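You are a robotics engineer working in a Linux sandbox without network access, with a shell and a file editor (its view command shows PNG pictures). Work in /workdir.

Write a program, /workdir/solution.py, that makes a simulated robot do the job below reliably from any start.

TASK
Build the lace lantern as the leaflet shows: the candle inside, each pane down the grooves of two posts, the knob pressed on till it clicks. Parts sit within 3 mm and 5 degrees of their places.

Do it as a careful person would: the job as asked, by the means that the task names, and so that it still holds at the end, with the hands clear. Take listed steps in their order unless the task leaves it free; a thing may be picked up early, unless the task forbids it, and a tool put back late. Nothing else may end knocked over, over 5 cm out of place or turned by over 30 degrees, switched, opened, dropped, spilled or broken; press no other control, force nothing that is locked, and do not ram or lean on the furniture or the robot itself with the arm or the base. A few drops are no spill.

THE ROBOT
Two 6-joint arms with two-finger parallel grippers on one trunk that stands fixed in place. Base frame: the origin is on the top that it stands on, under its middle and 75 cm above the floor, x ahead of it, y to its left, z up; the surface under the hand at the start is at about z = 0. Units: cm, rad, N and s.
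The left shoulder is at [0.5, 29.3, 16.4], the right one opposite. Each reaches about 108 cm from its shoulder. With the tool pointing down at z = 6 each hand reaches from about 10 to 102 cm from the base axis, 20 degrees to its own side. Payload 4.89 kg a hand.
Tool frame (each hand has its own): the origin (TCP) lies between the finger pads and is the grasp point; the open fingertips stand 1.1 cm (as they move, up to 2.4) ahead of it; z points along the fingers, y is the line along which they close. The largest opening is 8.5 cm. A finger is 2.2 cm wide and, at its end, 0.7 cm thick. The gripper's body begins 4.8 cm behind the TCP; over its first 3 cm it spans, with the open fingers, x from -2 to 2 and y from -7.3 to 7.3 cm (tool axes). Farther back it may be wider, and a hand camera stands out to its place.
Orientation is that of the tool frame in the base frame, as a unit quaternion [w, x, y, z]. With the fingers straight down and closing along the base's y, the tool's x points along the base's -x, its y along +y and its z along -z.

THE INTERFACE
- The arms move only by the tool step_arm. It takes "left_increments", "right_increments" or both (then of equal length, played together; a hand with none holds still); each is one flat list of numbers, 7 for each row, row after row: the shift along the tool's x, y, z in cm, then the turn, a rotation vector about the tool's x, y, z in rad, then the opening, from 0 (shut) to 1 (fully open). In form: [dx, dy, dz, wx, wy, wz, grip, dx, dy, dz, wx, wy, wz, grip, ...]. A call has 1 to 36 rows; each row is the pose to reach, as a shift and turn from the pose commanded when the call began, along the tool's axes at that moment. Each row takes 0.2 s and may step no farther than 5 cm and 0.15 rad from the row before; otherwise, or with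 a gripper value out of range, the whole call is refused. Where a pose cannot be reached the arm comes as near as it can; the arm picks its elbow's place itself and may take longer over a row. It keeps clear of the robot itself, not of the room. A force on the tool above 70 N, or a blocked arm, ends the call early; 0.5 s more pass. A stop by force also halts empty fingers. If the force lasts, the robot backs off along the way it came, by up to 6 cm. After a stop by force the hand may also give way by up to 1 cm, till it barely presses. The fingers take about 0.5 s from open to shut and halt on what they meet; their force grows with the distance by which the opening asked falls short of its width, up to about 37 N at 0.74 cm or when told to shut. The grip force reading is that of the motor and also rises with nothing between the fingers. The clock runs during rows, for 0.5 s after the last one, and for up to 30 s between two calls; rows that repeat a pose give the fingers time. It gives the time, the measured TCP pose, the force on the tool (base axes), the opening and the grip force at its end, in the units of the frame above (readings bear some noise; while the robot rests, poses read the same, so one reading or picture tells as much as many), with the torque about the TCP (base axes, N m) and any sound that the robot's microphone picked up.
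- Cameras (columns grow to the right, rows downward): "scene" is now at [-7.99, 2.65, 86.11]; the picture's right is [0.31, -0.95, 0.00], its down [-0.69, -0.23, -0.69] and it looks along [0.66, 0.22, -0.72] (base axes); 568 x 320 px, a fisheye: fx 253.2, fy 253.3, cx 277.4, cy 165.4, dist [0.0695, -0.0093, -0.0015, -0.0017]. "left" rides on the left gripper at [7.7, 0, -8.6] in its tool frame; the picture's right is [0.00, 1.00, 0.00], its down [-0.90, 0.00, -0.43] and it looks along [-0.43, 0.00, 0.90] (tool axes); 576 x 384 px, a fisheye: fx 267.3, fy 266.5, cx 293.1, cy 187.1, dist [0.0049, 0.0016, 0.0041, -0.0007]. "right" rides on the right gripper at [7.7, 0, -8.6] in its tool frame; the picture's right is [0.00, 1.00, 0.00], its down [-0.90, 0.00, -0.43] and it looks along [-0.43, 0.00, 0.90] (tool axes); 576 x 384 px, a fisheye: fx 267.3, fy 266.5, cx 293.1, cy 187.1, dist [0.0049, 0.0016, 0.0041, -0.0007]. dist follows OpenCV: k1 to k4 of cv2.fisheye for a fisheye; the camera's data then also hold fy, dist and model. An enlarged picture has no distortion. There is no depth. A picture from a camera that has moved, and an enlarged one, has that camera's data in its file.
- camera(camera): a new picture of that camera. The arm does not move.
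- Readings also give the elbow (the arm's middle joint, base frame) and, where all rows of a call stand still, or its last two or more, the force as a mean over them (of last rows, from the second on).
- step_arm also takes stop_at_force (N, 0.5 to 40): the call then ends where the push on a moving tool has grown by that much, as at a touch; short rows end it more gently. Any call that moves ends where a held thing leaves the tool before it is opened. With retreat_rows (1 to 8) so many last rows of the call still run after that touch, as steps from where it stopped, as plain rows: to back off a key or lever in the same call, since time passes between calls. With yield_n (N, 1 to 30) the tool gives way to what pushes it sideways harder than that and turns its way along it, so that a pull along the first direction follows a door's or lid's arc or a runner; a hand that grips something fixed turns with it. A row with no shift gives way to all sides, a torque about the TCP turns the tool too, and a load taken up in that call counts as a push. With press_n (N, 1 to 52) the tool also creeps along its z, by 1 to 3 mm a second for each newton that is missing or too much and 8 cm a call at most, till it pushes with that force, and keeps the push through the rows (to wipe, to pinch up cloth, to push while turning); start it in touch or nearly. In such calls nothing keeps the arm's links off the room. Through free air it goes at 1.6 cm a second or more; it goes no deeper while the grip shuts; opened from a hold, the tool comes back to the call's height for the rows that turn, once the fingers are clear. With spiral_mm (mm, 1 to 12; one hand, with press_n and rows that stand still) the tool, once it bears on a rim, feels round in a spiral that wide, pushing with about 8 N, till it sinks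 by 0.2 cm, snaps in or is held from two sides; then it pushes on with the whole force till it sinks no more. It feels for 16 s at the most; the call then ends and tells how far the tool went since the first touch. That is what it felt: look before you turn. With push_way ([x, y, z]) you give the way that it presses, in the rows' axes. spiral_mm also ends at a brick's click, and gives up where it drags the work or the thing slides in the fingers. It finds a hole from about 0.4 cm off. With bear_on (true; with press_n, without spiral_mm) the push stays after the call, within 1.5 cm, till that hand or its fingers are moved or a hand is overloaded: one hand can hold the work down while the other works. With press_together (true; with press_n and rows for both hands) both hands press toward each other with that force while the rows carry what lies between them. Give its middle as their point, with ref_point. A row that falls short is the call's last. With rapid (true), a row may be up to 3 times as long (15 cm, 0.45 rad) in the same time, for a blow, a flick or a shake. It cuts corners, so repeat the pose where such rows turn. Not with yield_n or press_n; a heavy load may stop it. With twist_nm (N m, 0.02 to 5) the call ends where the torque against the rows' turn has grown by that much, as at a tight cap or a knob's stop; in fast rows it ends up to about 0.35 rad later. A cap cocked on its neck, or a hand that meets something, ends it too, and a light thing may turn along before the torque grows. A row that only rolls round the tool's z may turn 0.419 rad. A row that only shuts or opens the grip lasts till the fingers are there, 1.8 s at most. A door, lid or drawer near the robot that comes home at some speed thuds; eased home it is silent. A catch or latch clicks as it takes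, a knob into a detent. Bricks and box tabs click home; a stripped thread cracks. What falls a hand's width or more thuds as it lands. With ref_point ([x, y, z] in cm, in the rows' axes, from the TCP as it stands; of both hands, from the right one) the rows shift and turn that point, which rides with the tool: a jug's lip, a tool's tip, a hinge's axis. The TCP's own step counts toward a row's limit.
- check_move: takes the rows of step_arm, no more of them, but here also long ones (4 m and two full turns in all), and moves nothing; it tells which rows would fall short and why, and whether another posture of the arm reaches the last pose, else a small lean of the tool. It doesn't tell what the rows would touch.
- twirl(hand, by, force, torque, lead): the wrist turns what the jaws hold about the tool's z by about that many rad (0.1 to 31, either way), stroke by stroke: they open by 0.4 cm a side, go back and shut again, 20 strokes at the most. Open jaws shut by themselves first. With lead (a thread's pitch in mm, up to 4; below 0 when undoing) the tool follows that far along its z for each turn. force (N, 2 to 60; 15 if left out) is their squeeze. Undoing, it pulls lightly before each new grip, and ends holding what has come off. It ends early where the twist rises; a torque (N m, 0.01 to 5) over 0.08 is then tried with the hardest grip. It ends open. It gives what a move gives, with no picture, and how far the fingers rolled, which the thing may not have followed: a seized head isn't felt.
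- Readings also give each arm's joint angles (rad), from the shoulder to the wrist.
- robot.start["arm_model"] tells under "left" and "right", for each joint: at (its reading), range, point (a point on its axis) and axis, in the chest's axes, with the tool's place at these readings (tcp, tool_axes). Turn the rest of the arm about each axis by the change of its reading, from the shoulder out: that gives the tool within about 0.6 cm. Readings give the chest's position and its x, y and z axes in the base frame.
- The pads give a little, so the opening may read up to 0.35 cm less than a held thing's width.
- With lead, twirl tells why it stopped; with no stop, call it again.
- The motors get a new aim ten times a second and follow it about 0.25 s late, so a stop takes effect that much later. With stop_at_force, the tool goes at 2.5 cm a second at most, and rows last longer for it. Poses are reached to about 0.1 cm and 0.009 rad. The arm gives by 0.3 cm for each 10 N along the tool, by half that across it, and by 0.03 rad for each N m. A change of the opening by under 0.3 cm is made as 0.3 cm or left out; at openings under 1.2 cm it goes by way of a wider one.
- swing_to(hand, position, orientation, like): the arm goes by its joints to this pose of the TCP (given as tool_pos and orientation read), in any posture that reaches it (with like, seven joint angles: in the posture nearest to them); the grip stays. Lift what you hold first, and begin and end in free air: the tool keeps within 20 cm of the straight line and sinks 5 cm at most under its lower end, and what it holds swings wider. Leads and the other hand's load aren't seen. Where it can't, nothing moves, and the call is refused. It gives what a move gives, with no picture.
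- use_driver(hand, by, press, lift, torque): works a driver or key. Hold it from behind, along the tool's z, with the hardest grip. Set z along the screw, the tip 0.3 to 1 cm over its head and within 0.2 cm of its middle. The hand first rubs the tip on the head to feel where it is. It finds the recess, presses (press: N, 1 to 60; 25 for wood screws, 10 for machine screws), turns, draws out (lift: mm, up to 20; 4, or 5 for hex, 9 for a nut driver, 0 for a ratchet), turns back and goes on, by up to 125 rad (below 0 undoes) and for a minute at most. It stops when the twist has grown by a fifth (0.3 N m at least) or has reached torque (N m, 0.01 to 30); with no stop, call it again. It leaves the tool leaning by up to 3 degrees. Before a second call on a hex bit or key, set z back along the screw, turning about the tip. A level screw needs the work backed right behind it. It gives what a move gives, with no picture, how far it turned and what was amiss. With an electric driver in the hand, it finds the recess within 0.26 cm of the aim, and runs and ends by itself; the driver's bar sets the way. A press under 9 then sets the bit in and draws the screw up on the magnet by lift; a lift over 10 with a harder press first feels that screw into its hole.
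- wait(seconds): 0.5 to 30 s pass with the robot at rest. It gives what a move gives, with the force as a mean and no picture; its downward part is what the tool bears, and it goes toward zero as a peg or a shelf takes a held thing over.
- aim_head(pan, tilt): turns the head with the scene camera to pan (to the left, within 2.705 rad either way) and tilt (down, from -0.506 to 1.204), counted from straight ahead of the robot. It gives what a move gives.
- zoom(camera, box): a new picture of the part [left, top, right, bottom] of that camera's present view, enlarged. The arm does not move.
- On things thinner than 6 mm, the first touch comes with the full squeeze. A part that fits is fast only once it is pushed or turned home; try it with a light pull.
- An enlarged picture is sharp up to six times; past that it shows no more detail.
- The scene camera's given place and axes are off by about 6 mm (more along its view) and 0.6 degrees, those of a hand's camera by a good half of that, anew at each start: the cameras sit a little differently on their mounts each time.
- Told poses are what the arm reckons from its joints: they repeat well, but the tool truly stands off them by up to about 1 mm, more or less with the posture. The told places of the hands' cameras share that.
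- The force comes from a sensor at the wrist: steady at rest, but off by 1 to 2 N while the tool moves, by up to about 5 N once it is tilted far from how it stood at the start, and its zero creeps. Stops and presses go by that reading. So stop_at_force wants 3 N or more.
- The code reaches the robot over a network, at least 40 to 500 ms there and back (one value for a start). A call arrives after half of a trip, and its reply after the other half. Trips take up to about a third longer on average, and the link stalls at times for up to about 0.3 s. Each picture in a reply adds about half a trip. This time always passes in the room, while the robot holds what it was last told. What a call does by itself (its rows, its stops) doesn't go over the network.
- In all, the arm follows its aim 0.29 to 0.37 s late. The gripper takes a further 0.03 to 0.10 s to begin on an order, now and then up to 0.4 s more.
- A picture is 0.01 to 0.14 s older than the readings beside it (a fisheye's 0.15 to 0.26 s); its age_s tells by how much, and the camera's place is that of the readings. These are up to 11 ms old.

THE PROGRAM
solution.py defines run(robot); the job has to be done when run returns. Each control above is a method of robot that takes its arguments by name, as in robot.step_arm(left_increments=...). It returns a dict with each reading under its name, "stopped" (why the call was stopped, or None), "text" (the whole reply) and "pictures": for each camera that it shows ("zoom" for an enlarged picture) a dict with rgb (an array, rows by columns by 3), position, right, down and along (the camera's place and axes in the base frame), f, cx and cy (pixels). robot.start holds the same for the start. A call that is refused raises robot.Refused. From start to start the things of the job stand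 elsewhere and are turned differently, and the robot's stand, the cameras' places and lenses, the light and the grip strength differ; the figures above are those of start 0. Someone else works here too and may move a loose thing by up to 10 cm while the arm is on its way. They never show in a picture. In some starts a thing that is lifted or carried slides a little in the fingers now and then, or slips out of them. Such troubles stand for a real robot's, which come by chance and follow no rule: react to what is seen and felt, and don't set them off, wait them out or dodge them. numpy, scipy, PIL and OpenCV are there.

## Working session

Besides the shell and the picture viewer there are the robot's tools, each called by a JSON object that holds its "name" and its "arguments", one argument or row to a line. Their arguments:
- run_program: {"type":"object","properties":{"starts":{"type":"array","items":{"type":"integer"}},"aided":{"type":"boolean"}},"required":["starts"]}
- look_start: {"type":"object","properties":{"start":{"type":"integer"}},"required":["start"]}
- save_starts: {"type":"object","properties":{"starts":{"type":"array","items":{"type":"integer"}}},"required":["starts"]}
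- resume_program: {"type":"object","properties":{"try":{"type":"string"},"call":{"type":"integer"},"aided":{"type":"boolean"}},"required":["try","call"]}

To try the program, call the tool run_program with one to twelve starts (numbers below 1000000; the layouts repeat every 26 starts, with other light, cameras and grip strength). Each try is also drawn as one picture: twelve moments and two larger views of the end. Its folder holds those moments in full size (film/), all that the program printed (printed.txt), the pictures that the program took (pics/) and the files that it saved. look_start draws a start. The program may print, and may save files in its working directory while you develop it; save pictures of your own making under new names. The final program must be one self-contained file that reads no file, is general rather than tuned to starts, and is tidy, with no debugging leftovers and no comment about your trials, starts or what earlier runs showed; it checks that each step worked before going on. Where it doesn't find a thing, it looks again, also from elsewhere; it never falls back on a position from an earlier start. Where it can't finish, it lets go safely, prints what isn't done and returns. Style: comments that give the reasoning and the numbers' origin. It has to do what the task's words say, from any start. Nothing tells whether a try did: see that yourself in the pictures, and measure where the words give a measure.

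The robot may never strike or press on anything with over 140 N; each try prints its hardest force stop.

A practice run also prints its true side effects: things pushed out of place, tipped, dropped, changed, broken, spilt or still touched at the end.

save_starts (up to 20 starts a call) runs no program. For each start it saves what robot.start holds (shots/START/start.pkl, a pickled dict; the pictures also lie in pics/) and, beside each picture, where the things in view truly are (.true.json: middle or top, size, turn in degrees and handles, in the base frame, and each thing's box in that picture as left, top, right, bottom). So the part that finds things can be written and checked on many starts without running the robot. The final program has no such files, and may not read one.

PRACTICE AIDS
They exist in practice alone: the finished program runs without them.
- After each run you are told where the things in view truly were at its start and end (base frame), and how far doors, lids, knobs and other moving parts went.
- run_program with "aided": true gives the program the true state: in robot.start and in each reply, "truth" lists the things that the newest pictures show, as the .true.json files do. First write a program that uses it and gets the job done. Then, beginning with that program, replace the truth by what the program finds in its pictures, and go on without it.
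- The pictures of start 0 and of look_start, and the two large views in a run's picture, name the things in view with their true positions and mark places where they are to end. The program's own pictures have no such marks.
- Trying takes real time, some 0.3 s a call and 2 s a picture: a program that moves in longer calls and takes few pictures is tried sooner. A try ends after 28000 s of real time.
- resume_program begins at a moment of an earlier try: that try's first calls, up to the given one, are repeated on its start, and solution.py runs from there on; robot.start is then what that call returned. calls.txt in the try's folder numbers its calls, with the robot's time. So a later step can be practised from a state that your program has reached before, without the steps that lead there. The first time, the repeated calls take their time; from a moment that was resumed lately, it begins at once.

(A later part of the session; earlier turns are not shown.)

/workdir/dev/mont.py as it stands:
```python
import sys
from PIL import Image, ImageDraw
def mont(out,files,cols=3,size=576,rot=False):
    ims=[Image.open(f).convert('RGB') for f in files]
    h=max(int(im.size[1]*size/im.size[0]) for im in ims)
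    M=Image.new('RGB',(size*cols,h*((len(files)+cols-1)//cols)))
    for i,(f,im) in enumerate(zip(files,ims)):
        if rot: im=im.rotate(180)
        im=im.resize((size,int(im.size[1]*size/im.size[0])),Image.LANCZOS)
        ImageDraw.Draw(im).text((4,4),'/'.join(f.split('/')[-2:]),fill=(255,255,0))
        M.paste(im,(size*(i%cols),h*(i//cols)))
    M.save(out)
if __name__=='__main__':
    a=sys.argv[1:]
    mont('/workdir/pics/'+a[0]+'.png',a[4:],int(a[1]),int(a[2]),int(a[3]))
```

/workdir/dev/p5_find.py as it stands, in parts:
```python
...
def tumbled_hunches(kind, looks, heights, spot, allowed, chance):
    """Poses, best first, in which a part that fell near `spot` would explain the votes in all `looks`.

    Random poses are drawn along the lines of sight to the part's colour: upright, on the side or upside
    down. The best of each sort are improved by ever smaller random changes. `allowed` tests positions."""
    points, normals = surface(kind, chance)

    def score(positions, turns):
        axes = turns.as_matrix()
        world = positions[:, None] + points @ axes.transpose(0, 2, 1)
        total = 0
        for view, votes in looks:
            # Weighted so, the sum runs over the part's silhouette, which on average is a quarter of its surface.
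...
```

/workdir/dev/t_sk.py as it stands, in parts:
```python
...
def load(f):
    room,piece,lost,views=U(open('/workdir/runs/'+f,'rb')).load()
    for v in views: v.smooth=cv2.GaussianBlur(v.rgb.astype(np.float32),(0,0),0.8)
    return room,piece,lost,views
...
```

{"name": "run_program", "arguments": {
  "starts": [178,179,180,181,182,183,184,185,186,187,188,189]
}}

```text
start 178: the program ran to its end; ended at 469 s after 318 calls; force stops 0; side effects: none; picture: runs/041_start178/film.png
truly, at the start (base frame, cm): lantern base middle [21.0, -21.8, 1.1], turned 40.0 degrees; candle cup middle [11.4, 12.8, 0.9], turned -13.0 degrees; flameless candle middle [20.3, 17.6, 3.2], turned -91.0 degrees; corner post middle [24.1, 4.8, 8.0], turned -68.0 degrees; lace pane middle [32.5, -31.9, 6.6], turned -76.0 degrees; corner post middle [29.7, 7.1, 8.0], turned 22.0 degrees; lace pane middle [36.9, -30.9, 6.6], turned -76.0 degrees; corner post middle [26.4, -0.8, 8.0], turned -68.0 degrees; lace pane middle [41.3, -29.8, 6.6], turned -76.0 degrees; corner post middle [31.9, 1.5, 8.0], turned -158.0 degrees; lace pane middle [45.6, -28.7, 6.6], turned -76.0 degrees; top frame middle [44.4, 16.9, 0.6], turned -52.0 degrees; lantern roof middle [55.1, -44.4, 3.5], turned -49.0 degrees; roof knob middle [46.5, -51.6, 1.6], turned 23.0 degrees; leaflet middle [64.2, -10.1, 13.3], turned -75.0 degrees; pane rack middle [39.1, -30.3, 1.5], turned -76.0 degrees
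truly, at the end (base frame, cm): lantern base middle [21.0, -21.8, 1.1], turned 40.0 degrees; candle cup middle [21.0, -21.7, 2.5], turned -33.0 degrees; flameless candle middle [20.9, -21.8, 5.6], turned -112.0 degrees; corner post middle [28.3, -22.5, 8.0], turned 130.0 degrees; lace pane middle [24.9, -18.5, 8.2], turned -50.0 degrees; corner post middle [20.3, -29.1, 8.0], turned 40.0 degrees; lace pane middle [16.9, -25.2, 8.2], turned -51.0 degrees; corner post middle [13.6, -21.1, 8.0], turned -51.0 degrees; lace pane middle [17.6, -17.8, 8.2], turned -140.0 degrees; corner post middle [21.7, -14.5, 8.0], turned -140.0 degrees; lace pane middle [24.2, -25.8, 8.2], turned -140.0 degrees; top frame middle [21.0, -21.8, 14.8], turned -140.0 degrees; lantern roof middle [20.9, -21.7, 18.1], turned -50.0 degrees; roof knob middle [20.9, -21.7, 22.2], turned 3.0 degrees; pane rack middle [39.0, -30.3, 1.5], turned -76.0 degrees; post board middle [28.1, 3.1, 1.1], turned -68.0 degrees
The lantern is built, and the knob has clicked.

start 179: the program ran to its end; ended at 584 s after 327 calls; force stops 0; side effects: none; picture: runs/041_start179/film.png
truly, at the start (base frame, cm): lantern base middle [30.5, -4.2, 1.1], turned -65.0 degrees; candle cup middle [7.0, 20.9, 0.9], turned 175.0 degrees; flameless candle middle [10.0, 30.2, 3.2], turned 90.0 degrees; corner post middle [18.5, 15.8, 8.0], turned -79.0 degrees; lace pane middle [28.9, -25.2, 6.6], turned -64.0 degrees; corner post middle [24.4, 17.0, 8.0], turned 11.0 degrees; lace pane middle [32.9, -23.2, 6.6], turned -64.0 degrees; corner post middle [19.6, 9.9, 8.0], turned -79.0 degrees; lace pane middle [37.0, -21.2, 6.6], turned -64.0 degrees; corner post middle [25.5, 11.1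, 8.0], turned -169.0 degrees; lace pane middle [41.0, -19.2, 6.6], turned -64.0 degrees; top frame middle [33.7, 25.9, 0.6], turned 128.0 degrees; lantern roof middle [53.2, -39.5, 3.5], turned 114.0 degrees; roof knob middle [22.6, -29.6, 1.6], turned 158.0 degrees; leaflet middle [57.5, 0.6, 13.3], turned -76.0 degrees; post board middle [22.0, 13.5, 1.1], turned -79.0 degrees
truly, at the end (base frame, cm): lantern base middle [30.5, -4.2, 1.1], turned -65.0 degrees; lace pane middle [32.8, -8.9, 8.2], turned 26.0 degrees; corner post middle [28.1, -11.1, 8.0], turned 26.0 degrees; lace pane middle [28.3, 0.6, 8.2], turned 25.0 degrees; corner post middle [23.6, -1.7, 8.0], turned -65.0 degrees; lace pane middle [25.9, -6.4, 8.2], turned -64.0 degrees; corner post middle [33.0, 2.8, 8.0], turned -155.0 degrees; lace pane middle [35.2, -1.9, 8.2], turned -65.0 degrees; top frame middle [30.5, -4.1, 14.8], turned 116.0 degrees; lantern roof middle [30.5, -4.1, 18.1], turned -155.0 degrees; roof knob middle [30.5, -4.1, 22.2], turned -177.0 degrees; leaflet middle [57.5, 0.6, 13.3], turned -76.0 degrees; post board middle [22.0, 13.5, 1.1], turned -79.0 degrees; pane rack middle [34.9, -22.3, 1.5], turned -63.0 degrees
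The lantern is built, and the knob has clicked.

start 180: the program ran to its end; ended at 493 s after 337 calls; force stops 0; side effects: none; picture: runs/041_start180/film.png
truly, at the start (base frame, cm): lantern base middle [27.1, -8.1, 1.1], turned -73.0 degrees; candle cup middle [3.0, 15.4, 0.9], turned -26.0 degrees; flameless candle middle [7.8, -15.5, 3.2], turned 89.0 degrees; corner post middle [14.5, 12.1, 8.0], turned -64.0 degrees; lace pane middle [19.2, -27.6, 6.6], turned -98.0 degrees; corner post middle [19.9, 14.7, 8.0], turned 26.0 degrees; lace pane middle [23.7, -28.2, 6.6], turned -98.0 degrees; corner post middle [17.1, 6.7, 8.0], turned -64.0 degrees; lace pane middle [28.1, -28.8, 6.6], turned -98.0 degrees; corner post middle [22.5, 9.3, 8.0], turned -154.0 degrees; lace pane middle [32.6, -29.5, 6.6], turned -98.0 degrees; top frame middle [34.6, 13.1, 0.6], turned -79.0 degrees; lantern roof middle [48.8, -38.3, 3.5], turned 48.0 degrees; roof knob middle [26.1, -47.6, 1.6], turned 92.0 degrees; leaflet middle [55.0, -0.7, 13.3], turned -82.0 degrees; pane rack middle [25.9, -28.5, 1.5], turned -98.0 degrees
truly, at the end (base frame, cm): lantern base middle [27.1, -8.1, 1.1], turned -73.0 degrees; candle cup middle [27.1, -8.1, 2.5], turned -10.0 degrees; flameless candle middle [27.1, -8.1, 5.6], turned 106.0 degrees; corner post middle [33.6, -11.6, 8.0], turned 107.0 degrees; lace pane middle [32.1, -6.6, 8.2], turned -74.0 degrees; corner post middle [23.6, -14.5, 8.0], turned 16.0 degrees; lace pane middle [22.1, -9.5, 8.2], turned -73.0 degrees; corner post middle [20.7, -4.6, 8.0], turned -74.0 degrees; lace pane middle [28.6, -13.1, 8.2], turned -164.0 degrees; corner post middle [30.7, -1.6, 8.0], turned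 -163.0 degrees; lace pane middle [25.7, -3.1, 8.2], turned -163.0 degrees; top frame middle [27.2, -8.1, 14.8], turned -73.0 degrees; lantern roof middle [27.3, -8.0, 18.1], turned 107.0 degrees; roof knob middle [27.3, -8.0, 22.2], turned 168.0 degrees; leaflet middle [55.0, -0.7, 13.3], turned -82.0 degrees; post board middle [18.5, 10.7, 1.1], turned -64.0 degrees
The lantern is built, and the knob has clicked.

start 181: the program ran to its end; ended at 616 s after 349 calls; force stops 0; side effects: none; picture: runs/041_start181/film.png
truly, at the start (base frame, cm): lantern base middle [23.4, -4.2, 1.1], turned -79.0 degrees; candle cup middle [-8.2, 20.3, 0.9], turned -53.0 degrees; flameless candle middle [16.5, 37.4, 3.2], turned -68.0 degrees; corner post middle [11.3, 20.2, 8.0], turned -90.0 degrees; lace pane middle [7.5, -12.3, 6.6], turned -108.0 degrees; corner post middle [17.3, 20.1, 8.0], turned 0.0 degrees; lace pane middle [11.6, -13.7, 6.6], turned -108.0 degrees; corner post middle [11.3, 14.2, 8.0], turned -90.0 degrees; lace pane middle [14.4, -18.8, 6.6], turned -108.0 degrees; corner post middle [17.3, 14.1, 8.0], turned 180.0 degrees; lace pane middle [19.0, -19.4, 6.6], turned -108.0 degrees; top frame middle [31.1, 16.6, 0.6], turned -79.0 degrees; lantern roof middle [33.4, -37.7, 3.5], turned 100.0 degrees; roof knob middle [42.4, -23.6, 1.6], turned 64.0 degrees; leaflet middle [54.1, 0.5, 13.3], turned -80.0 degrees
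truly, at the end (base frame, cm): lantern base middle [23.4, -4.2, 1.1], turned -79.0 degrees; candle cup middle [23.5, -4.3, 2.5], turned -11.0 degrees; flameless candle middle [23.5, -4.3, 5.6], turned -57.0 degrees; corner post middle [17.3, -0.1, 8.0], turned -80.0 degrees; lace pane middle [28.6, -3.3, 8.2], turned -79.0 degrees; corner post middle [19.3, -10.3, 8.0], turned 12.0 degrees; lace pane middle [18.4, -5.2, 8.2], turned -79.0 degrees; corner post middle [29.6, -8.4, 8.0], turned 101.0 degrees; lace pane middle [22.4, 0.9, 8.2], turned -169.0 degrees; corner post middle [27.6, 1.9, 8.0], turned -169.0 degrees; lace pane middle [24.4, -9.3, 8.2], turned -169.0 degrees; top frame middle [23.4, -4.3, 14.8], turned -79.0 degrees; lantern roof middle [23.5, -4.2, 18.1], turned -169.0 degrees; roof knob middle [23.5, -4.2, 22.2], turned 104.0 degrees; pane rack middle [12.8, -16.9, 1.5], turned -108.0 degrees; leaflet middle [54.1, 0.5, 13.3], turned -80.0 degrees
Trying again: the right arm stopped short (None).
The lantern is built, and the knob has clicked.

start 182: the program ran to its end; ended at 525 s after 331 calls; force stops 0; side effects: none; picture: runs/041_start182/film.png
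truly, at the start (base frame, cm): lantern base middle [30.0, -4.9, 1.1], turned -59.0 degrees; candle cup middle [21.5, 34.7, 0.9], turned -117.0 degrees; flameless candle middle [12.3, 28.4, 3.2], turned 175.0 degrees; corner post middle [11.4, 8.7, 8.0], turned -55.0 degrees; lace pane middle [27.3, -31.8, 6.6], turned -54.0 degrees; corner post middle [16.3, 12.2, 8.0], turned 35.0 degrees; lace pane middle [30.9, -29.2, 6.6], turned -54.0 degrees; corner post middle [14.8, 3.8, 8.0], turned -55.0 degrees; lace pane middle [34.6, -26.5, 6.6], turned -54.0 degrees; corner post middle [19.7, 7.2, 8.0], turned -145.0 degrees; lace pane middle [38.2, -23.9, 6.6], turned -54.0 degrees; top frame middle [38.2, 16.6, 0.6], turned -79.0 degrees; lantern roof middle [49.1, -40.3, 3.5], turned -32.0 degrees; roof knob middle [20.9, -14.7, 1.6], turned -156.0 degrees; leaflet middle [58.4, 5.2, 13.3], turned -80.0 degrees; pane rack middle [32.8, -27.8, 1.5], turned -54.0 degrees
truly, at the end (base frame, cm): lantern base middle [30.0, -4.9, 1.1], turned -59.0 degrees; candle cup middle [29.9, -4.9, 2.5], turned -146.0 degrees; flameless candle middle [29.9, -5.0, 5.6], turned 146.0 degrees; corner post middle [37.1, -6.7, 8.0], turned 121.0 degrees; corner post middle [28.2, -12.1, 8.0], turned 31.0 degrees; lace pane middle [27.3, -0.5, 8.2], turned 31.0 degrees; corner post middle [22.8, -3.2, 8.0], turned -59.0 degrees; lace pane middle [25.5, -7.7, 8.2], turned -59.0 degrees; corner post middle [31.8, 2.2, 8.0], turned -149.0 degrees; top frame middle [30.0, -5.0, 14.8], turned -59.0 degrees; lantern roof middle [30.0, -5.0, 18.1], turned 31.0 degrees; roof knob middle [30.0, -5.0, 22.2], turned -155.0 degrees; leaflet middle [58.4, 5.2, 13.3], turned -80.0 degrees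; post board middle [15.6, 8.0, 1.1], turned -56.0 degrees; pane rack middle [32.8, -27.8, 1.5], turned -54.0 degrees
The lantern is built, and the knob has clicked.

start 183: the program ran to its end; ended at 566 s after 340 calls; force stops 0; side effects: none; picture: runs/041_start183/film.png
truly, at the start (base frame, cm): lantern base middle [30.5, -4.2, 1.1], turned -79.0 degrees; candle cup middle [13.4, 29.4, 0.9], turned -164.0 degrees; flameless candle middle [7.1, 22.5, 3.2], turned 37.0 degrees; corner post middle [14.0, 12.2, 8.0], turned -97.0 degrees; lace pane middle [26.4, -23.7, 6.6], turned -81.0 degrees; corner post middle [20.0, 11.5, 8.0], turned -7.0 degrees; lace pane middle [30.8, -23.0, 6.6], turned -81.0 degrees; corner post middle [13.3, 6.2, 8.0], turned -97.0 degrees; lace pane middle [35.3, -22.3, 6.6], turned -81.0 degrees; corner post middle [19.2, 5.5, 8.0], turned 173.0 degrees; lace pane middle [39.7, -21.6, 6.6], turned -81.0 degrees; top frame middle [37.9, 21.9, 0.6], turned -63.0 degrees; lantern roof middle [43.7, -36.6, 3.5], turned -149.0 degrees; leaflet middle [60.2, -1.3, 13.3], turned -80.0 degrees; pane rack middle [33.0, -22.6, 1.5], turned -81.0 degrees
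truly, at the end (base frame, cm): lantern base middle [30.5, -4.2, 1.1], turned -79.0 degrees; candle cup middle [30.5, -4.2, 2.5], turned 177.0 degrees; flameless candle middle [30.4, -4.2, 5.6], turned -13.0 degrees; corner post middle [36.6, -8.3, 8.0], turned 101.0 degrees; lace pane middle [31.5, -9.3, 8.2], turned 11.0 degrees; corner post middle [26.4, -10.3, 8.0], turned 11.0 degrees; lace pane middle [29.5, 1.0, 8.2], turned 11.0 degrees; corner post middle [24.4, -0.1, 8.0], turned -78.0 degrees; lace pane middle [25.4, -5.2, 8.2], turned -79.0 degrees; corner post middle [34.6, 1.9, 8.0], turned -169.0 degrees; lace pane middle [35.7, -3.2, 8.2], turned -79.0 degrees; top frame middle [30.5, -4.2, 14.8], turned -79.0 degrees; lantern roof middle [30.4, -4.2, 18.1], turned -169.0 degrees; roof knob middle [30.4, -4.2, 22.2], turned 1.0 degrees; pane rack middle [33.2, -22.6, 1.5], turned -81.0 degrees; post board middle [16.6, 8.9, 1.1], turned -97.0 degrees
Trying again: the frame isn't where it was.
The lantern is built, and the knob has clicked.

start 184: the program ran to its end; ended at 519 s after 322 calls; force stops 0; side effects: none; picture: runs/041_start184/film.png
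truly, at the start (base frame, cm): lantern base middle [30.5, -11.3, 1.1], turned -79.0 degrees; candle cup middle [24.2, 26.6, 0.9], turned 2.0 degrees; flameless candle middle [12.9, 27.2, 3.2], turned 18.0 degrees; corner post middle [16.6, 12.0, 8.0], turned -107.0 degrees; lace pane middle [26.5, -30.1, 6.6], turned -79.0 degrees; corner post middle [22.3, 10.3, 8.0], turned -17.0 degrees; lace pane middle [30.9, -29.3, 6.6], turned -79.0 degrees; corner post middle [14.8, 6.3, 8.0], turned -107.0 degrees; lace pane middle [35.3, -28.4, 6.6], turned -79.0 degrees; corner post middle [20.6, 4.5, 8.0], turned 163.0 degrees; lace pane middle [39.7, -27.6, 6.6], turned -79.0 degrees; top frame middle [39.4, 11.0, 0.6], turned -77.0 degrees; lantern roof middle [32.4, -54.4, 3.5], turned -127.0 degrees; roof knob middle [7.9, -17.0, 1.6], turned -172.0 degrees; leaflet middle [62.2, -13.8, 13.3], turned -75.0 degrees; pane rack middle [33.1, -28.9, 1.5], turned -79.0 degrees
truly, at the end (base frame, cm): lantern base middle [30.5, -11.3, 1.1], turned -79.0 degrees; candle cup middle [30.6, -11.3, 2.5], turned -17.0 degrees; flameless candle middle [30.5, -11.4, 5.6], turned -31.0 degrees; corner post middle [26.4, -17.4, 8.0], turned 11.0 degrees; lace pane middle [31.5, -16.3, 8.2], turned 11.0 degrees; corner post middle [24.4, -7.2, 8.0], turned -78.0 degrees; lace pane middle [29.5, -6.2, 8.2], turned 11.0 degrees; corner post middle [34.6, -5.2, 8.0], turned -170.0 degrees; lace pane middle [25.4, -12.3, 8.2], turned -79.0 degrees; corner post middle [36.6, -15.4, 8.0], turned 101.0 degrees; lace pane middle [35.6, -10.3, 8.2], turned -79.0 degrees; top frame middle [30.6, -11.2, 14.8], turned -79.0 degrees; lantern roof middle [30.5, -11.2, 18.1], turned -79.0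 degrees; roof knob middle [30.5, -11.2, 22.2], turned 169.0 degrees; pane rack middle [33.2, -28.8, 1.5], turned -79.0 degrees; leaflet middle [62.2, -13.8, 13.3], turned -75.0 degrees
The lantern is built, and the knob has clicked.

start 185: the program ran to its end; ended at 567 s after 327 calls; force stops 0; side effects: none; picture: runs/041_start185/film.png
truly, at the start (base frame, cm): lantern base middle [7.7, -15.7, 1.1], turned 48.0 degrees; candle cup middle [0.8, 23.6, 0.9], turned -62.0 degrees; flameless candle middle [21.6, -3.6, 3.2], turned -98.0 degrees; corner post middle [13.4, 14.6, 8.0], turned -77.0 degrees; lace pane middle [22.7, -29.8, 6.6], turned -70.0 degrees; corner post middle [19.2, 15.9, 8.0], turned 13.0 degrees; lace pane middle [26.9, -28.3, 6.6], turned -70.0 degrees; corner post middle [14.7, 8.7, 8.0], turned -77.0 degrees; lace pane middle [31.2, -26.7, 6.6], turned -70.0 degrees; corner post middle [20.6, 10.1, 8.0], turned -167.0 degrees; lace pane middle [35.4, -25.1, 6.6], turned -70.0 degrees; top frame middle [30.7, 17.3, 0.6], turned -85.0 degrees; lantern roof middle [35.7, -47.0, 3.5], turned 88.0 degrees; roof knob middle [38.6, -18.6, 1.6], turned -121.0 degrees; leaflet middle [54.1, 3.3, 13.3], turned -78.0 degrees; pane rack middle [29.1, -27.5, 1.5], turned -70.0 degrees
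truly, at the end (base frame, cm): lantern base middle [7.7, -15.7, 1.1], turned 48.0 degrees; candle cup middle [7.6, -15.7, 2.5], turned -45.0 degrees; flameless candle middle [7.7, -15.7, 5.6], turned -111.0 degrees; corner post middle [0.3, -16.0, 8.0], turned -42.0 degrees; lace pane middle [3.8, -12.1, 8.2], turned -132.0 degrees; corner post middle [8.0, -23.1, 8.0], turned 47.0 degrees; lace pane middle [11.5, -19.1, 8.2], turned -132.0 degrees; corner post middle [7.3, -8.4, 8.0], turned -132.0 degrees; lace pane middle [11.1, -11.9, 8.2], turned -42.0 degrees; corner post middle [15.0, -15.4, 8.0], turned 138.0 degrees; lace pane middle [4.2, -19.5, 8.2], turned -42.0 degrees; top frame middle [7.7, -15.7, 14.8], turned -132.0 degrees; lantern roof middle [7.6, -15.7, 18.1], turned 48.0 degrees; roof knob middle [7.6, -15.7, 22.2], turned -133.0 degrees; pane rack middle [29.1, -27.4, 1.5], turned -69.0 degrees
The lantern is built, and the knob has clicked.

start 186: the program ran to its end; ended at 551 s after 329 calls; force stops 0; side effects: none; picture: runs/041_start186/film.png
truly, at the start (base frame, cm): lantern base middle [32.4, -2.4, 1.1], turned -59.0 degrees; candle cup middle [13.1, 30.1, 0.9], turned -93.0 degrees; flameless candle middle [28.6, 16.3, 3.2], turned -16.0 degrees; corner post middle [9.9, 11.2, 8.0], turned -73.0 degrees; lace pane middle [24.5, -19.1, 6.6], turned -110.0 degrees; corner post middle [15.6, 13.0, 8.0], turned 17.0 degrees; lace pane middle [28.7, -20.6, 6.6], turned -110.0 degrees; corner post middle [11.7, 5.5, 8.0], turned -73.0 degrees; lace pane middle [33.0, -22.1, 6.6], turned -110.0 degrees; corner post middle [17.4, 7.3, 8.0], turned -163.0 degrees; lace pane middle [37.2, -23.6, 6.6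], turned -110.0 degrees; top frame middle [42.9, 24.2, 0.6], turned -36.0 degrees; lantern roof middle [53.6, -39.0, 3.5], turned -158.0 degrees; roof knob middle [23.8, -32.4, 1.6], turned -117.0 degrees; leaflet middle [58.4, -7.2, 13.3], turned -65.0 degrees
truly, at the end (base frame, cm): lantern base middle [32.4, -2.4, 1.1], turned -59.0 degrees; candle cup middle [32.4, -2.4, 2.5], turned -93.0 degrees; flameless candle middle [32.4, -2.4, 5.6], turned -46.0 degrees; corner post middle [39.5, -4.2, 8.0], turned 120.0 degrees; lace pane middle [35.1, -6.8, 8.2], turned -149.0 degrees; corner post middle [30.6, -9.5, 8.0], turned 31.0 degrees; lace pane middle [29.8, 2.1, 8.2], turned -149.0 degrees; corner post middle [25.3, -0.5, 8.0], turned -59.0 degrees; lace pane middle [36.9, 0.2, 8.2], turned -59.0 degrees; corner post middle [34.2, 4.8, 8.0], turned -150.0 degrees; lace pane middle [27.9, -5.0, 8.2], turned -59.0 degrees; top frame middle [32.4, -2.3, 14.8], turned -59.0 degrees; lantern roof middle [32.4, -2.2, 18.1], turned -150.0 degrees; roof knob middle [32.4, -2.2, 22.2], turned -86.0 degrees; post board middle [13.7, 9.2, 1.1], turned -72.0 degrees; leaflet middle [58.4, -7.2, 13.3], turned -65.0 degrees
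The lantern is built, and the knob has clicked.

start 187: the program ran to its end; ended at 515 s after 337 calls; force stops 0; side effects: none; picture: runs/041_start187/film.png
truly, at the start (base frame, cm): lantern base middle [34.1, -14.8, 1.1], turned -79.0 degrees; candle cup middle [11.5, 19.9, 0.9], turned 119.0 degrees; flameless candle middle [13.9, -7.1, 3.2], turned 17.0 degrees; corner post middle [22.3, 5.6, 8.0], turned -76.0 degrees; lace pane middle [32.6, -40.1, 6.6], turned -66.0 degrees; corner post middle [28.1, 7.0, 8.0], turned 14.0 degrees; lace pane middle [36.7, -38.2, 6.6], turned -66.0 degrees; corner post middle [23.7, -0.2, 8.0], turned -76.0 degrees; lace pane middle [40.8, -36.4, 6.6], turned -66.0 degrees; corner post middle [29.6, 1.2, 8.0], turned -166.0 degrees; lace pane middle [44.9, -34.5, 6.6], turned -66.0 degrees; top frame middle [41.7, 6.0, 0.6], turned -79.0 degrees; lantern roof middle [55.2, -49.9, 3.5], turned 58.0 degrees; roof knob middle [38.5, -52.0, 1.6], turned -124.0 degrees; leaflet middle [62.0, -9.5, 13.3], turned -77.0 degrees; pane rack middle [38.8, -37.3, 1.5], turned -66.0 degrees
truly, at the end (base frame, cm): lantern base middle [34.1, -14.8, 1.1], turned -79.0 degrees; candle cup middle [34.2, -14.8, 2.5], turned 69.0 degrees; flameless candle middle [34.2, -14.8, 5.6], turned -2.0 degrees; corner post middle [28.0, -10.7, 8.0], turned -79.0 degrees; lace pane middle [29.0, -15.8, 8.2], turned -79.0 degrees; corner post middle [29.9, -20.9, 8.0], turned 11.0 degrees; lace pane middle [39.2, -13.8, 8.2], turned -79.0 degrees; corner post middle [38.2, -8.7, 8.0], turned -169.0 degrees; lace pane middle [35.1, -19.9, 8.2], turned 11.0 degrees; corner post middle [40.2, -18.9, 8.0], turned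 101.0 degrees; lace pane middle [33.1, -9.7, 8.2], turned 11.0 degrees; top frame middle [34.1, -14.7, 14.8], turned -79.0 degrees; lantern roof middle [34.1, -14.8, 18.1], turned 101.0 degrees; roof knob middle [34.1, -14.8, 22.2], turned -53.0 degrees; leaflet middle [62.0, -9.5, 13.3], turned -77.0 degrees; post board middle [26.0, 3.4, 1.1], turned -77.0 degrees
The lantern is built, and the knob has clicked.

start 188: the program ran to its end; ended at 538 s after 355 calls; force stops 0; side effects: none; picture: runs/041_start188/film.png
truly, at the start (base frame, cm): lantern base middle [17.1, -19.0, 1.1], turned -3.0 degrees; candle cup middle [9.3, 3.8, 0.9], turned 158.0 degrees; flameless candle middle [45.8, 26.7, 3.2], turned 77.0 degrees; corner post middle [23.4, 4.3, 8.0], turned -67.0 degrees; lace pane middle [31.5, -34.3, 6.6], turned -46.0 degrees; corner post middle [28.9, 6.7, 8.0], turned 23.0 degrees; lace pane middle [34.7, -31.1, 6.6], turned -46.0 degrees; corner post middle [25.7, -1.2, 8.0], turned -67.0 degrees; lace pane middle [38.0, -28.0, 6.6], turned -46.0 degrees; corner post middle [31.3, 1.2, 8.0], turned -157.0 degrees; lace pane middle [41.2, -24.9, 6.6], turned -46.0 degrees; top frame middle [39.5, 9.6, 0.6], turned -75.0 degrees; lantern roof middle [30.1, -59.0, 3.5], turned -42.0 degrees; roof knob middle [33.9, -46.0, 1.6], turned 24.0 degrees; leaflet middle [61.5, -9.4, 13.3], turned -87.0 degrees; pane rack middle [36.3, -29.6, 1.5], turned -46.0 degrees
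truly, at the end (base frame, cm): lantern base middle [17.1, -19.0, 1.1], turned -3.0 degrees; flameless candle middle [17.1, -19.1, 5.6], turned 13.0 degrees; corner post middle [22.1, -24.4, 8.0], turned 88.0 degrees; lace pane middle [16.8, -24.2, 8.2], turned -2.0 degrees; corner post middle [11.7, -24.0, 8.0], turned -2.0 degrees; lace pane middle [17.3, -13.9, 8.2], turned -2.0 degrees; corner post middle [12.2, -13.6, 8.0], turned -93.0 degrees; lace pane middle [22.3, -19.2, 8.2], turned -93.0 degrees; corner post middle [22.5, -14.1, 8.0], turned 178.0 degrees; lace pane middle [11.9, -18.7, 8.2], turned -92.0 degrees; top frame middle [17.1, -19.1, 14.8], turned -93.0 degrees; lantern roof middle [17.1, -19.1, 18.1], turned -3.0 degrees; roof knob middle [17.1, -19.1, 22.2], turned 21.0 degrees; pane rack middle [36.3, -29.6, 1.5], turned -46.0 degrees; post board middle [27.3, 2.8, 1.1], turned -67.0 degrees
The lantern is built, and the knob has clicked.

start 189: the program ran to its end; ended at 559 s after 383 calls; force stops 0; side effects: none; picture: runs/041_start189/film.png
truly, at the start (base frame, cm): lantern base middle [30.5, -4.2, 1.1], turned -79.0 degrees; candle cup middle [16.8, 29.5, 0.9], turned 104.0 degrees; flameless candle middle [13.3, -10.3, 3.2], turned 18.0 degrees; corner post middle [18.9, 16.1, 8.0], turned -59.0 degrees; lace pane middle [27.7, -25.4, 6.6], turned -76.0 degrees; corner post middle [24.1, 19.2, 8.0], turned 31.0 degrees; lace pane middle [32.1, -24.3, 6.6], turned -76.0 degrees; corner post middle [22.0, 11.0, 8.0], turned -59.0 degrees; lace pane middle [36.5, -23.2, 6.6], turned -76.0 degrees; corner post middle [27.2, 14.1, 8.0], turned -149.0 degrees; lace pane middle [40.8, -22.1, 6.6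], turned -76.0 degrees; top frame middle [36.5, 30.2, 0.6], turned -110.0 degrees; lantern roof middle [39.3, -44.1, 3.5], turned -144.0 degrees; roof knob middle [8.9, -22.4, 1.6], turned -167.0 degrees; leaflet middle [59.9, 0.8, 13.3], turned -74.0 degrees; post board middle [23.1, 15.1, 1.1], turned -59.0 degrees
truly, at the end (base frame, cm): lantern base middle [30.5, -4.2, 1.1], turned -79.0 degrees; corner post middle [36.6, -8.3, 8.0], turned 100.0 degrees; lace pane middle [31.5, -9.3, 8.2], turned 11.0 degrees; corner post middle [26.4, -10.3, 8.0], turned 10.0 degrees; corner post middle [24.4, -0.1, 8.0], turned -79.0 degrees; lace pane middle [25.5, -5.2, 8.2], turned -79.0 degrees; corner post middle [34.6, 1.9, 8.0], turned -169.0 degrees; lace pane middle [35.7, -3.2, 8.2], turned -79.0 degrees; top frame middle [30.5, -4.2, 14.8], turned -169.0 degrees; lantern roof middle [30.5, -4.1, 18.1], turned -79.0 degrees; roof knob middle [30.5, -4.1, 22.2], turned 167.0 degrees; leaflet middle [59.9, 0.8, 13.3], turned -74.0 degrees; pane rack middle [34.2, -23.8, 1.5], turned -76.0 degrees; post board middle [23.1, 15.1, 1.1], turned -59.0 degrees
Trying again: the pane isn't where it was.
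Trying again: the knob isn't where it was.
The lantern is built, and the knob has clicked.
```

View /workdir/runs/041_start179/film.png

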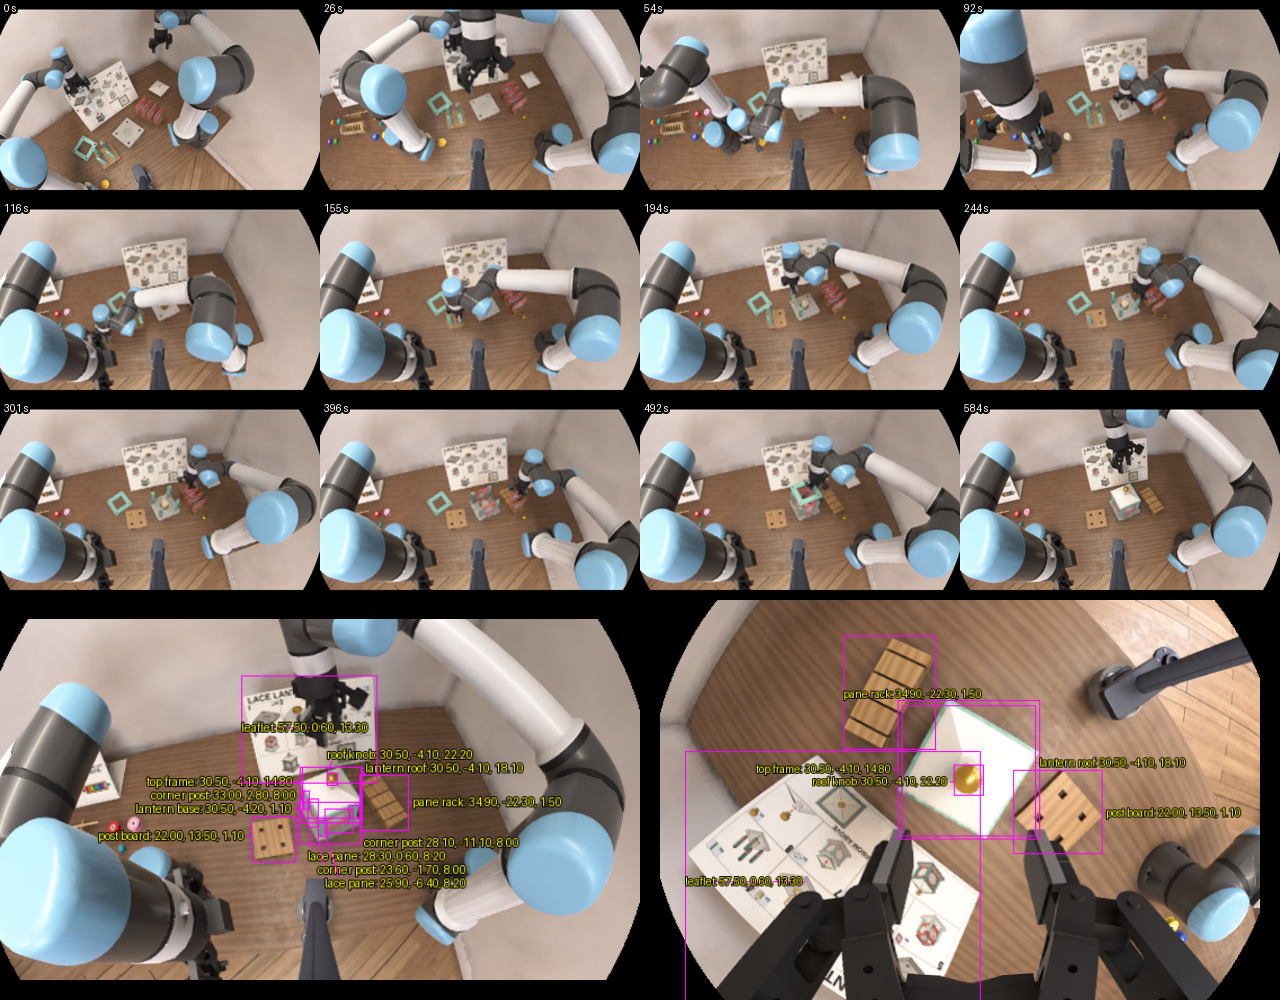

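View /workdir/runs/041_start189/film.png

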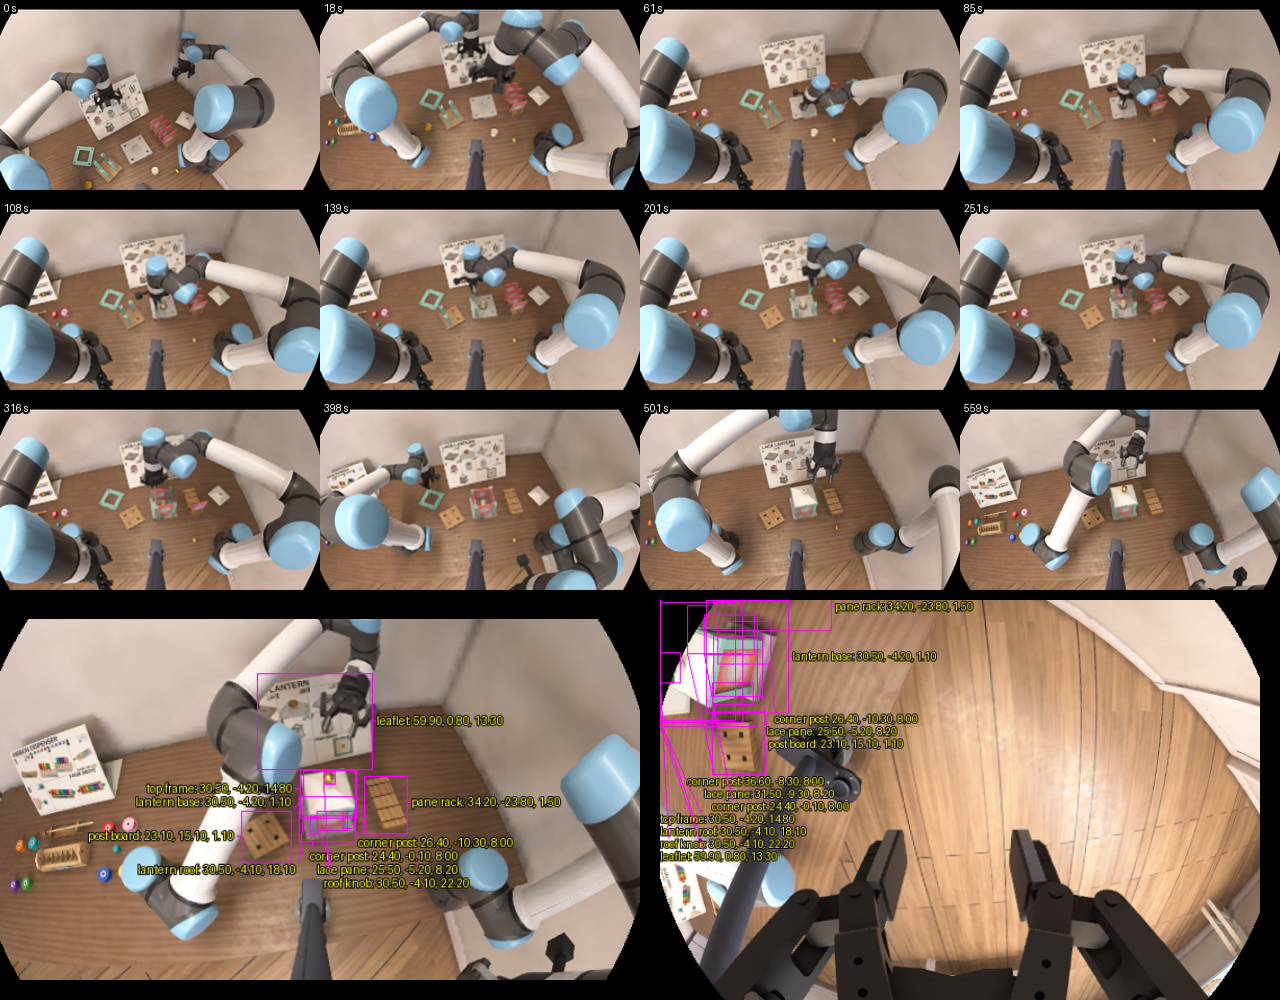

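```bash
cd /workdir; ls runs/041_start182 runs/041_start182/film; ls runs/041_start182/pics | tail -20; cat dev/L.sh
```

```text
runs/041_start182:
calls.txt
film
film.png
pics
printed.txt
solution.py

runs/041_start182/film:
00_0s.png
01_19s.png
02_49s.png
03_78s.png
04_102s.png
05_135s.png
06_170s.png
07_216s.png
08_268s.png
09_355s.png
10_442s.png
11_525s.png
328_zoom.json
328_zoom.png
331_zoom.json
331_zoom.png
334_zoom.json
334_zoom.png
342_zoom.json
342_zoom.png
345_zoom.json
345_zoom.png
350_zoom.json
350_zoom.png
354_zoom.json
354_zoom.png
357_zoom.json
357_zoom.png
364_zoom.json
364_zoom.png
367_zoom.json
367_zoom.png
#!/bin/bash
# L.sh run cols size n n n
d=$(ls -d /workdir/runs/$1*); c=$2; s=$3; shift 3
python3 /workdir/dev/mont.py m1 $c $s 0 $(for n in "$@"; do printf "$d/L%03d.jpg " $n; done)
```

```bash
cd /workdir; cat > dev/inside.py <<'EOF'
import sys, glob, json, numpy as np, cv2
# montage of the last zoom pictures aimed at the lantern
run = sys.argv[1]
bases = {}
for a in sys.argv[2:]:
    s, x, y = a.split(',')
    bases[s] = np.array([float(x), float(y)])
rows = []
for s, b in bases.items():
    d = f'runs/{run}_start{s}'
    picks = []
    for j in sorted(glob.glob(d + '/pics/*_zoom.json')):
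        c = json.load(open(j))
        p = np.array(c['position']); 
        im = None
        P = np.r_[b, 9.0] - p
        u = c['f'] * (P @ np.array(c['right'])) / (P @ np.array(c['along'])) + c['cx']
        v = c['f'] * (P @ np.array(c['down'])) / (P @ np.array(c['along'])) + c['cy']
        im = cv2.imread(j[:-5] + '.png')
        h, w = im.shape[:2]
        if P @ np.array(c['along']) > 0 and 0.2 * w < u < 0.8 * w and 0.2 * h < v < 0.8 * h:
            picks.append((j, im))
    picks = picks[-8:]
    row = []
    for j, im in picks:
        im = cv2.resize(im, (230, 230), interpolation=cv2.INTER_AREA)
        cv2.putText(im, s + ' ' + j.split('/')[-1][:3], (4, 16), 0, 0.5, (255, 0, 0), 2)
        row.append(im)
    while len(row) < 8: row.append(np.zeros((230, 230, 3), np.uint8))
    rows.append(np.hstack(row))
cv2.imwrite('dev/inside.png', np.vstack(rows))
EOF
python3 dev/inside.py 041 179,30.5,-4.2 182,30.0,-4.9 188,17.1,-19.0 189,30.5,-4.2
```

```text
(no output)
```

View /workdir/dev/inside.png

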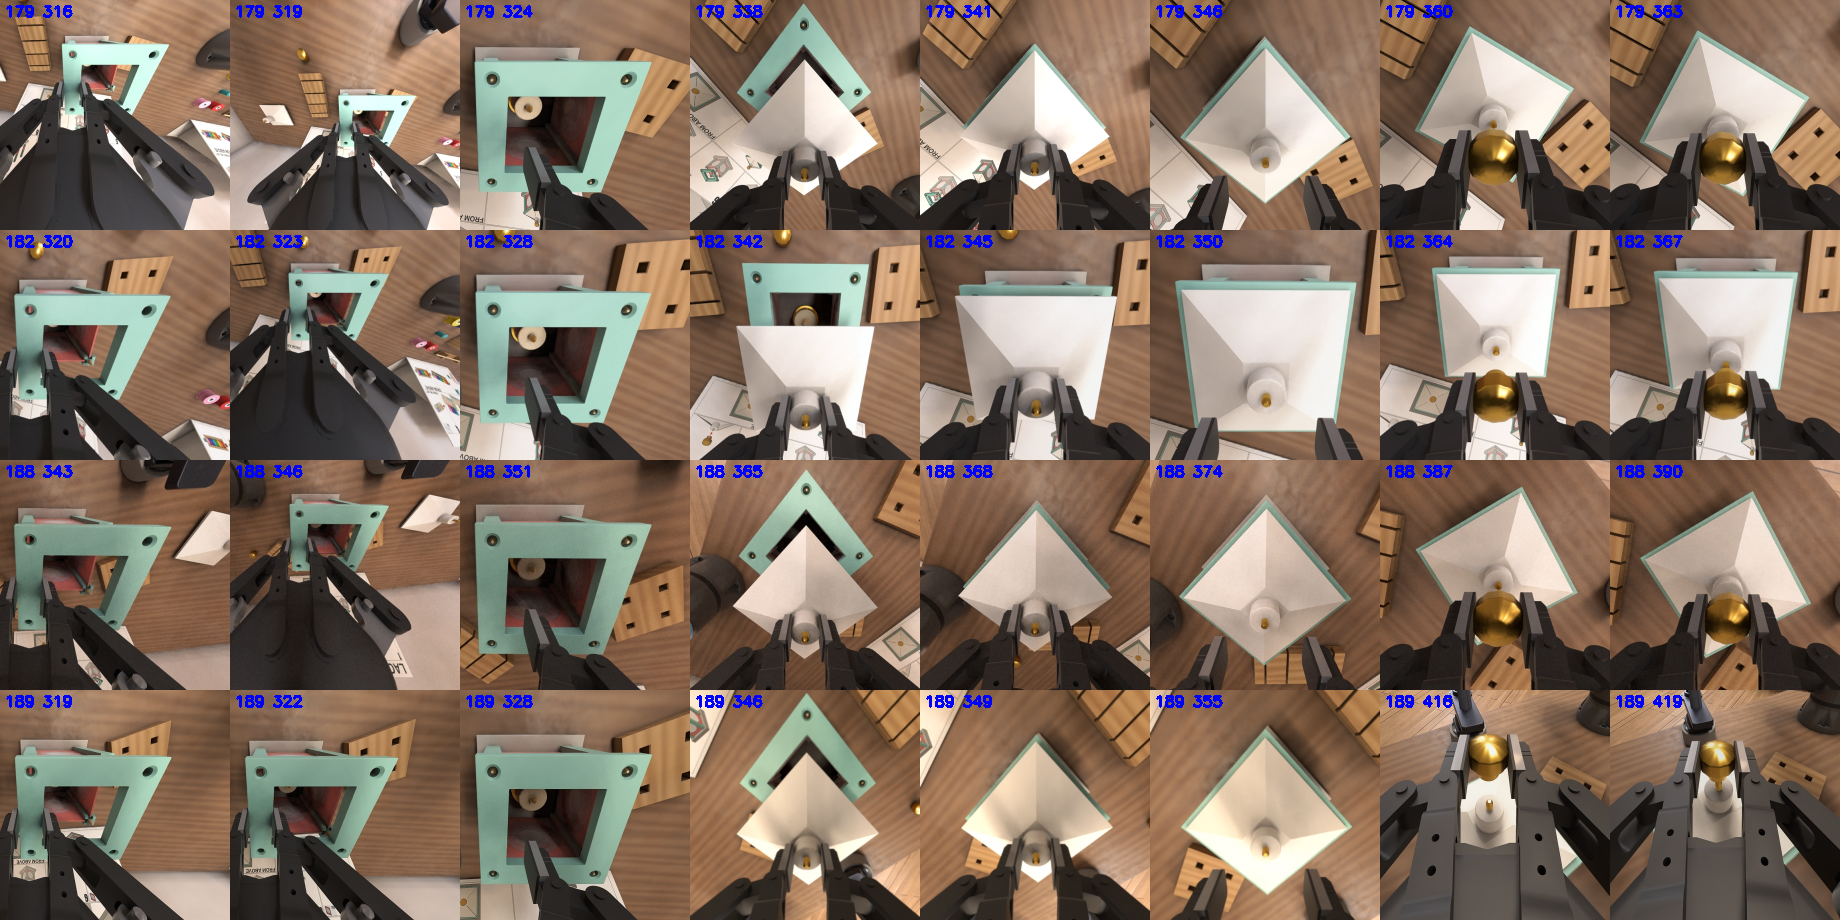

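```bash
cd /workdir; grep -n "isn't where it was\|stopped short\|Trouble(" solution.py; sed -n 2380,2530p solution.py
```

```text
1340:class Trouble(Exception):
1387:        """Runs one row for each pose. Returns why the robot stopped short, if it did."""
1395:                    raise Trouble(f"the {self.name} arm can't take that way")
1398:                raise Trouble(f"a move was refused ({refusal})") from None
1417:            raise Trouble(f"the {piece.kind.name} left the fingers")
1423:        raise Trouble(f"the {piece.kind.name} has slid in the fingers")
1464:            raise Trouble(f"the {self.name} arm stopped short ({stopped})")
1758:        raise Trouble("no arm can move to look")
1850:            raise Trouble(f"the {arm.name} arm has no clear way")
1881:        raise Trouble(f"the {arm.name} arm can't make way")
2180:            raise Trouble(f"the {piece.kind.name} isn't where it was")
2202:            raise Trouble("the pane had slid too far in the fingers")
2205:            raise Trouble(f"the {piece.kind.name} doesn't show in the hand")
2213:            raise Trouble(f"the {piece.kind.name} has turned in the fingers")
2225:                    raise Trouble(f"the {holder.kind.name} isn't where it was")
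2272:            raise Trouble(f"the {step.kind.name} needs another plan")
2282:            raise Trouble(f"the fingers met something on their way to the {step.kind.name}")
2288:            raise Trouble(f"the fingers missed the {step.kind.name}")
2335:            raise Trouble(f"nothing bears the {piece.kind.name} where it should stand")
2362:            raise Trouble(f"the {piece.kind.name} met something above its seat")
2372:            raise Trouble(f"the {piece.kind.name} doesn't go home")
2378:            raise Trouble(f"the {piece.kind.name} doesn't show in its place")
2403:            raise Trouble(f"no arm can bring the {piece.kind.name} to the lantern")
    def carry_out(self, plan, replan):
        """Fetches and delivers a part. A plan that fails is noted, so that the next one differs."""
        self.planner.last_arm = plan.arm
        try:
            plan = plan if plan.arm.load else self.fetch(plan, replan)
            self.deliver(plan)
        except Trouble:
            self.planner.failed.append(plan)
            raise
        self.planner.failed = []

    # ---- the whole

    def free_to_act(self):
        """The arm that still holds a part, or else both."""
        return [arm for arm in self.room.arms if arm.load] or self.room.arms

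    def relay(self, piece):
        """Moves a part to where a building arm can take it."""
        plan = self.planner.relay(piece, self.free_to_act())
        if plan is None:
            # A fallen part may have been measured wrongly, so it is looked at afresh.
            piece.astray = not (piece.holder or piece.stands() or any(arm.load for arm in self.room.arms))
            raise Trouble(f"no arm can bring the {piece.kind.name} to the lantern")
        self.carry_out(plan, lambda: self.planner.relay(piece, [plan.arm]))

    def next_step(self):
        return next((step for step in STEPS if self.planner.loose(step)), None)

    def build_on(self):
        """Does the leaflet's next step for one part."""
        step, arms = self.next_step(), self.free_to_act()
        if step is None:
            return
        plan, load = self.planner.to_lantern(step, arms), arms[0].load
        # Where deliveries keep failing with one hold, the part is put down to be taken afresh.
        failures = sum(failed.grasp is arms[0].grasp for failed in self.planner.failed)
        if plan is None or load and failures in (2, 4) and self.planner.relay(load, arms):
            self.relay(load or self.room.chance.choice(self.planner.loose(step)))
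        else:
            self.carry_out(plan, lambda: self.planner.to_lantern(step, [plan.arm]))

    def in_seat(self, arm, piece):
        """Whether a lost part shows in the free seat nearest to where it was last seen; if so, it is entered there."""
        lost, holders = piece.T, [p for p in self.room.pieces if p.kind is BASE or p.kind.holds[0] is piece.kind]
        seats = [seat for holder in holders for seat in self.planner.free_seats(STEP_OF[piece.kind], holder)]
        seat = min(seats, key=lambda seat: np.linalg.norm((seat.pose() - lost)[:2]))
        # Only a knob that has clicked is fast, so that one is always put on again.
        if piece.kind is not KNOB and np.linalg.norm((seat.pose() - lost)[:2, 3]) < 4:
            piece.seat(seat.holder, seat.place)
            # An empty seat shares some edges with its part, and here no touch has told that the part is home.
            if self.confirm(arm, piece, 0.45):
                return True
        piece.T, piece.holder = lost, None
        return False

    def recover(self, piece):
        """Finds a part that has left the fingers or doesn't show where it was put. It may yet lie in a seat."""
        room = self.room
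        arm = min(room.arms, key=lambda arm: np.linalg.norm(arm.T[:3, 3] - piece.middle()))
        if not arm.load:
            self.raise_hand(arm)
            arm.grip(STEP_OF[piece.kind].opening)
        piece.holder = None
        if not self.in_seat(arm, piece):
            arm = room.seek(piece, arm.camera).arm
            if piece.stands():
                room.lay_flat([piece])
            self.in_seat(arm, piece)
        piece.astray = False

    def persist(self, action):
        """Repeats an action till it goes through, each time first finding whatever is missing or astray."""
        for _ in range(8):
            try:
                self.room.search()
                for piece in [piece for piece in self.room.pieces if piece.astray]:
                    self.recover(piece)
                return action()
            except Trouble as trouble:
                reason = str(trouble)
                print(f"Trying again: {reason}.")
        raise Stuck(reason)

    def prepare(self):
        """An arm whose shoulder would sweep through the lantern doesn't build. It hands over what the
        other can't reach, and stands aside while it still can."""
        room, planner = self.room, self.planner
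        middle = self.persist(lambda: room.all(BASE)[0].T[:2, 3])
        planner.builders = [arm for arm in room.arms
                            if np.linalg.norm(middle - arm.linkage.root[:2]) > SHOULDER_SWEEP + 10.5]
        plans, awkward = planner.rehearse()
        for piece in awkward:
            with contextlib.suppress(Stuck):        # seen from near by, it may yet prove to be within reach
                self.persist(lambda: self.planner.relay(piece, self.free_to_act()) and self.relay(piece))
        path = np.vstack([plan.path for plan in (planner.rehearse()[0] if awkward else plans)])
        for arm in room.arms:
            if arm not in planner.builders:
                self.persist(lambda: room.make_way(arm, path, planner.finished_lantern()))

    def build(self):
        # Thirteen parts, and some to spare for relays.
        for _ in range(25):
            if self.next_step() is None:
                return
            self.persist(self.build_on)
        raise Stuck("the parts don't stay in their places")

    def let_go(self, arm):
        """Puts down what a hand still holds: in its store or on bare table, or else right below."""
        with contextlib.suppress(Trouble):
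            plan = self.planner.relay(arm.load, [arm], onward=False)
            if plan:
                self.deliver(plan)
        if arm.load:
            with contextlib.suppress(Trouble):
                arm.feel(shifted(arm.aim, -(arm.load.points()[:, 2].min() + 0.5) * UP), 4, 0.3)
                self.release(arm)

    def raise_hand(self, arm):
        """Takes a hand well clear of what is under it."""
        for away in (12 * UP, 7 * UP, -7 * arm.T[:3, 2]):
            rows = arm.linkage.retreat(arm.q, shifted(arm.aim, away))
            if rows is not None and self.room.clearance(arm).passes(rows):
                with contextlib.suppress(Trouble):
                    return arm.follow([rows])

    def undone(self):
        """The kinds of parts that aren't all in their places."""
        return [step.kind.name for step in STEPS
                if sum(piece.built_in() and not piece.astray for piece in self.room.all(step.kind)) <
                (4 if step.kind in (POST, PANE) else 1)]

    def run(self):
        try:
            self.room.survey()
            self.prepare()
            self.build()
        except (Stuck, Trouble) as reason:
            for arm in self.room.arms:
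                if arm.load:
                    self.let_go(arm)
            print(f"Stopped: {reason}.")
        if self.planner.last_arm:
            self.raise_hand(self.planner.last_arm)
        undone = self.undone()
        print(f"Not built in: {', '.join(undone)}." if undone else "The lantern is built, and the knob has clicked.")


def run(robot):
    Job(robot).run()
```

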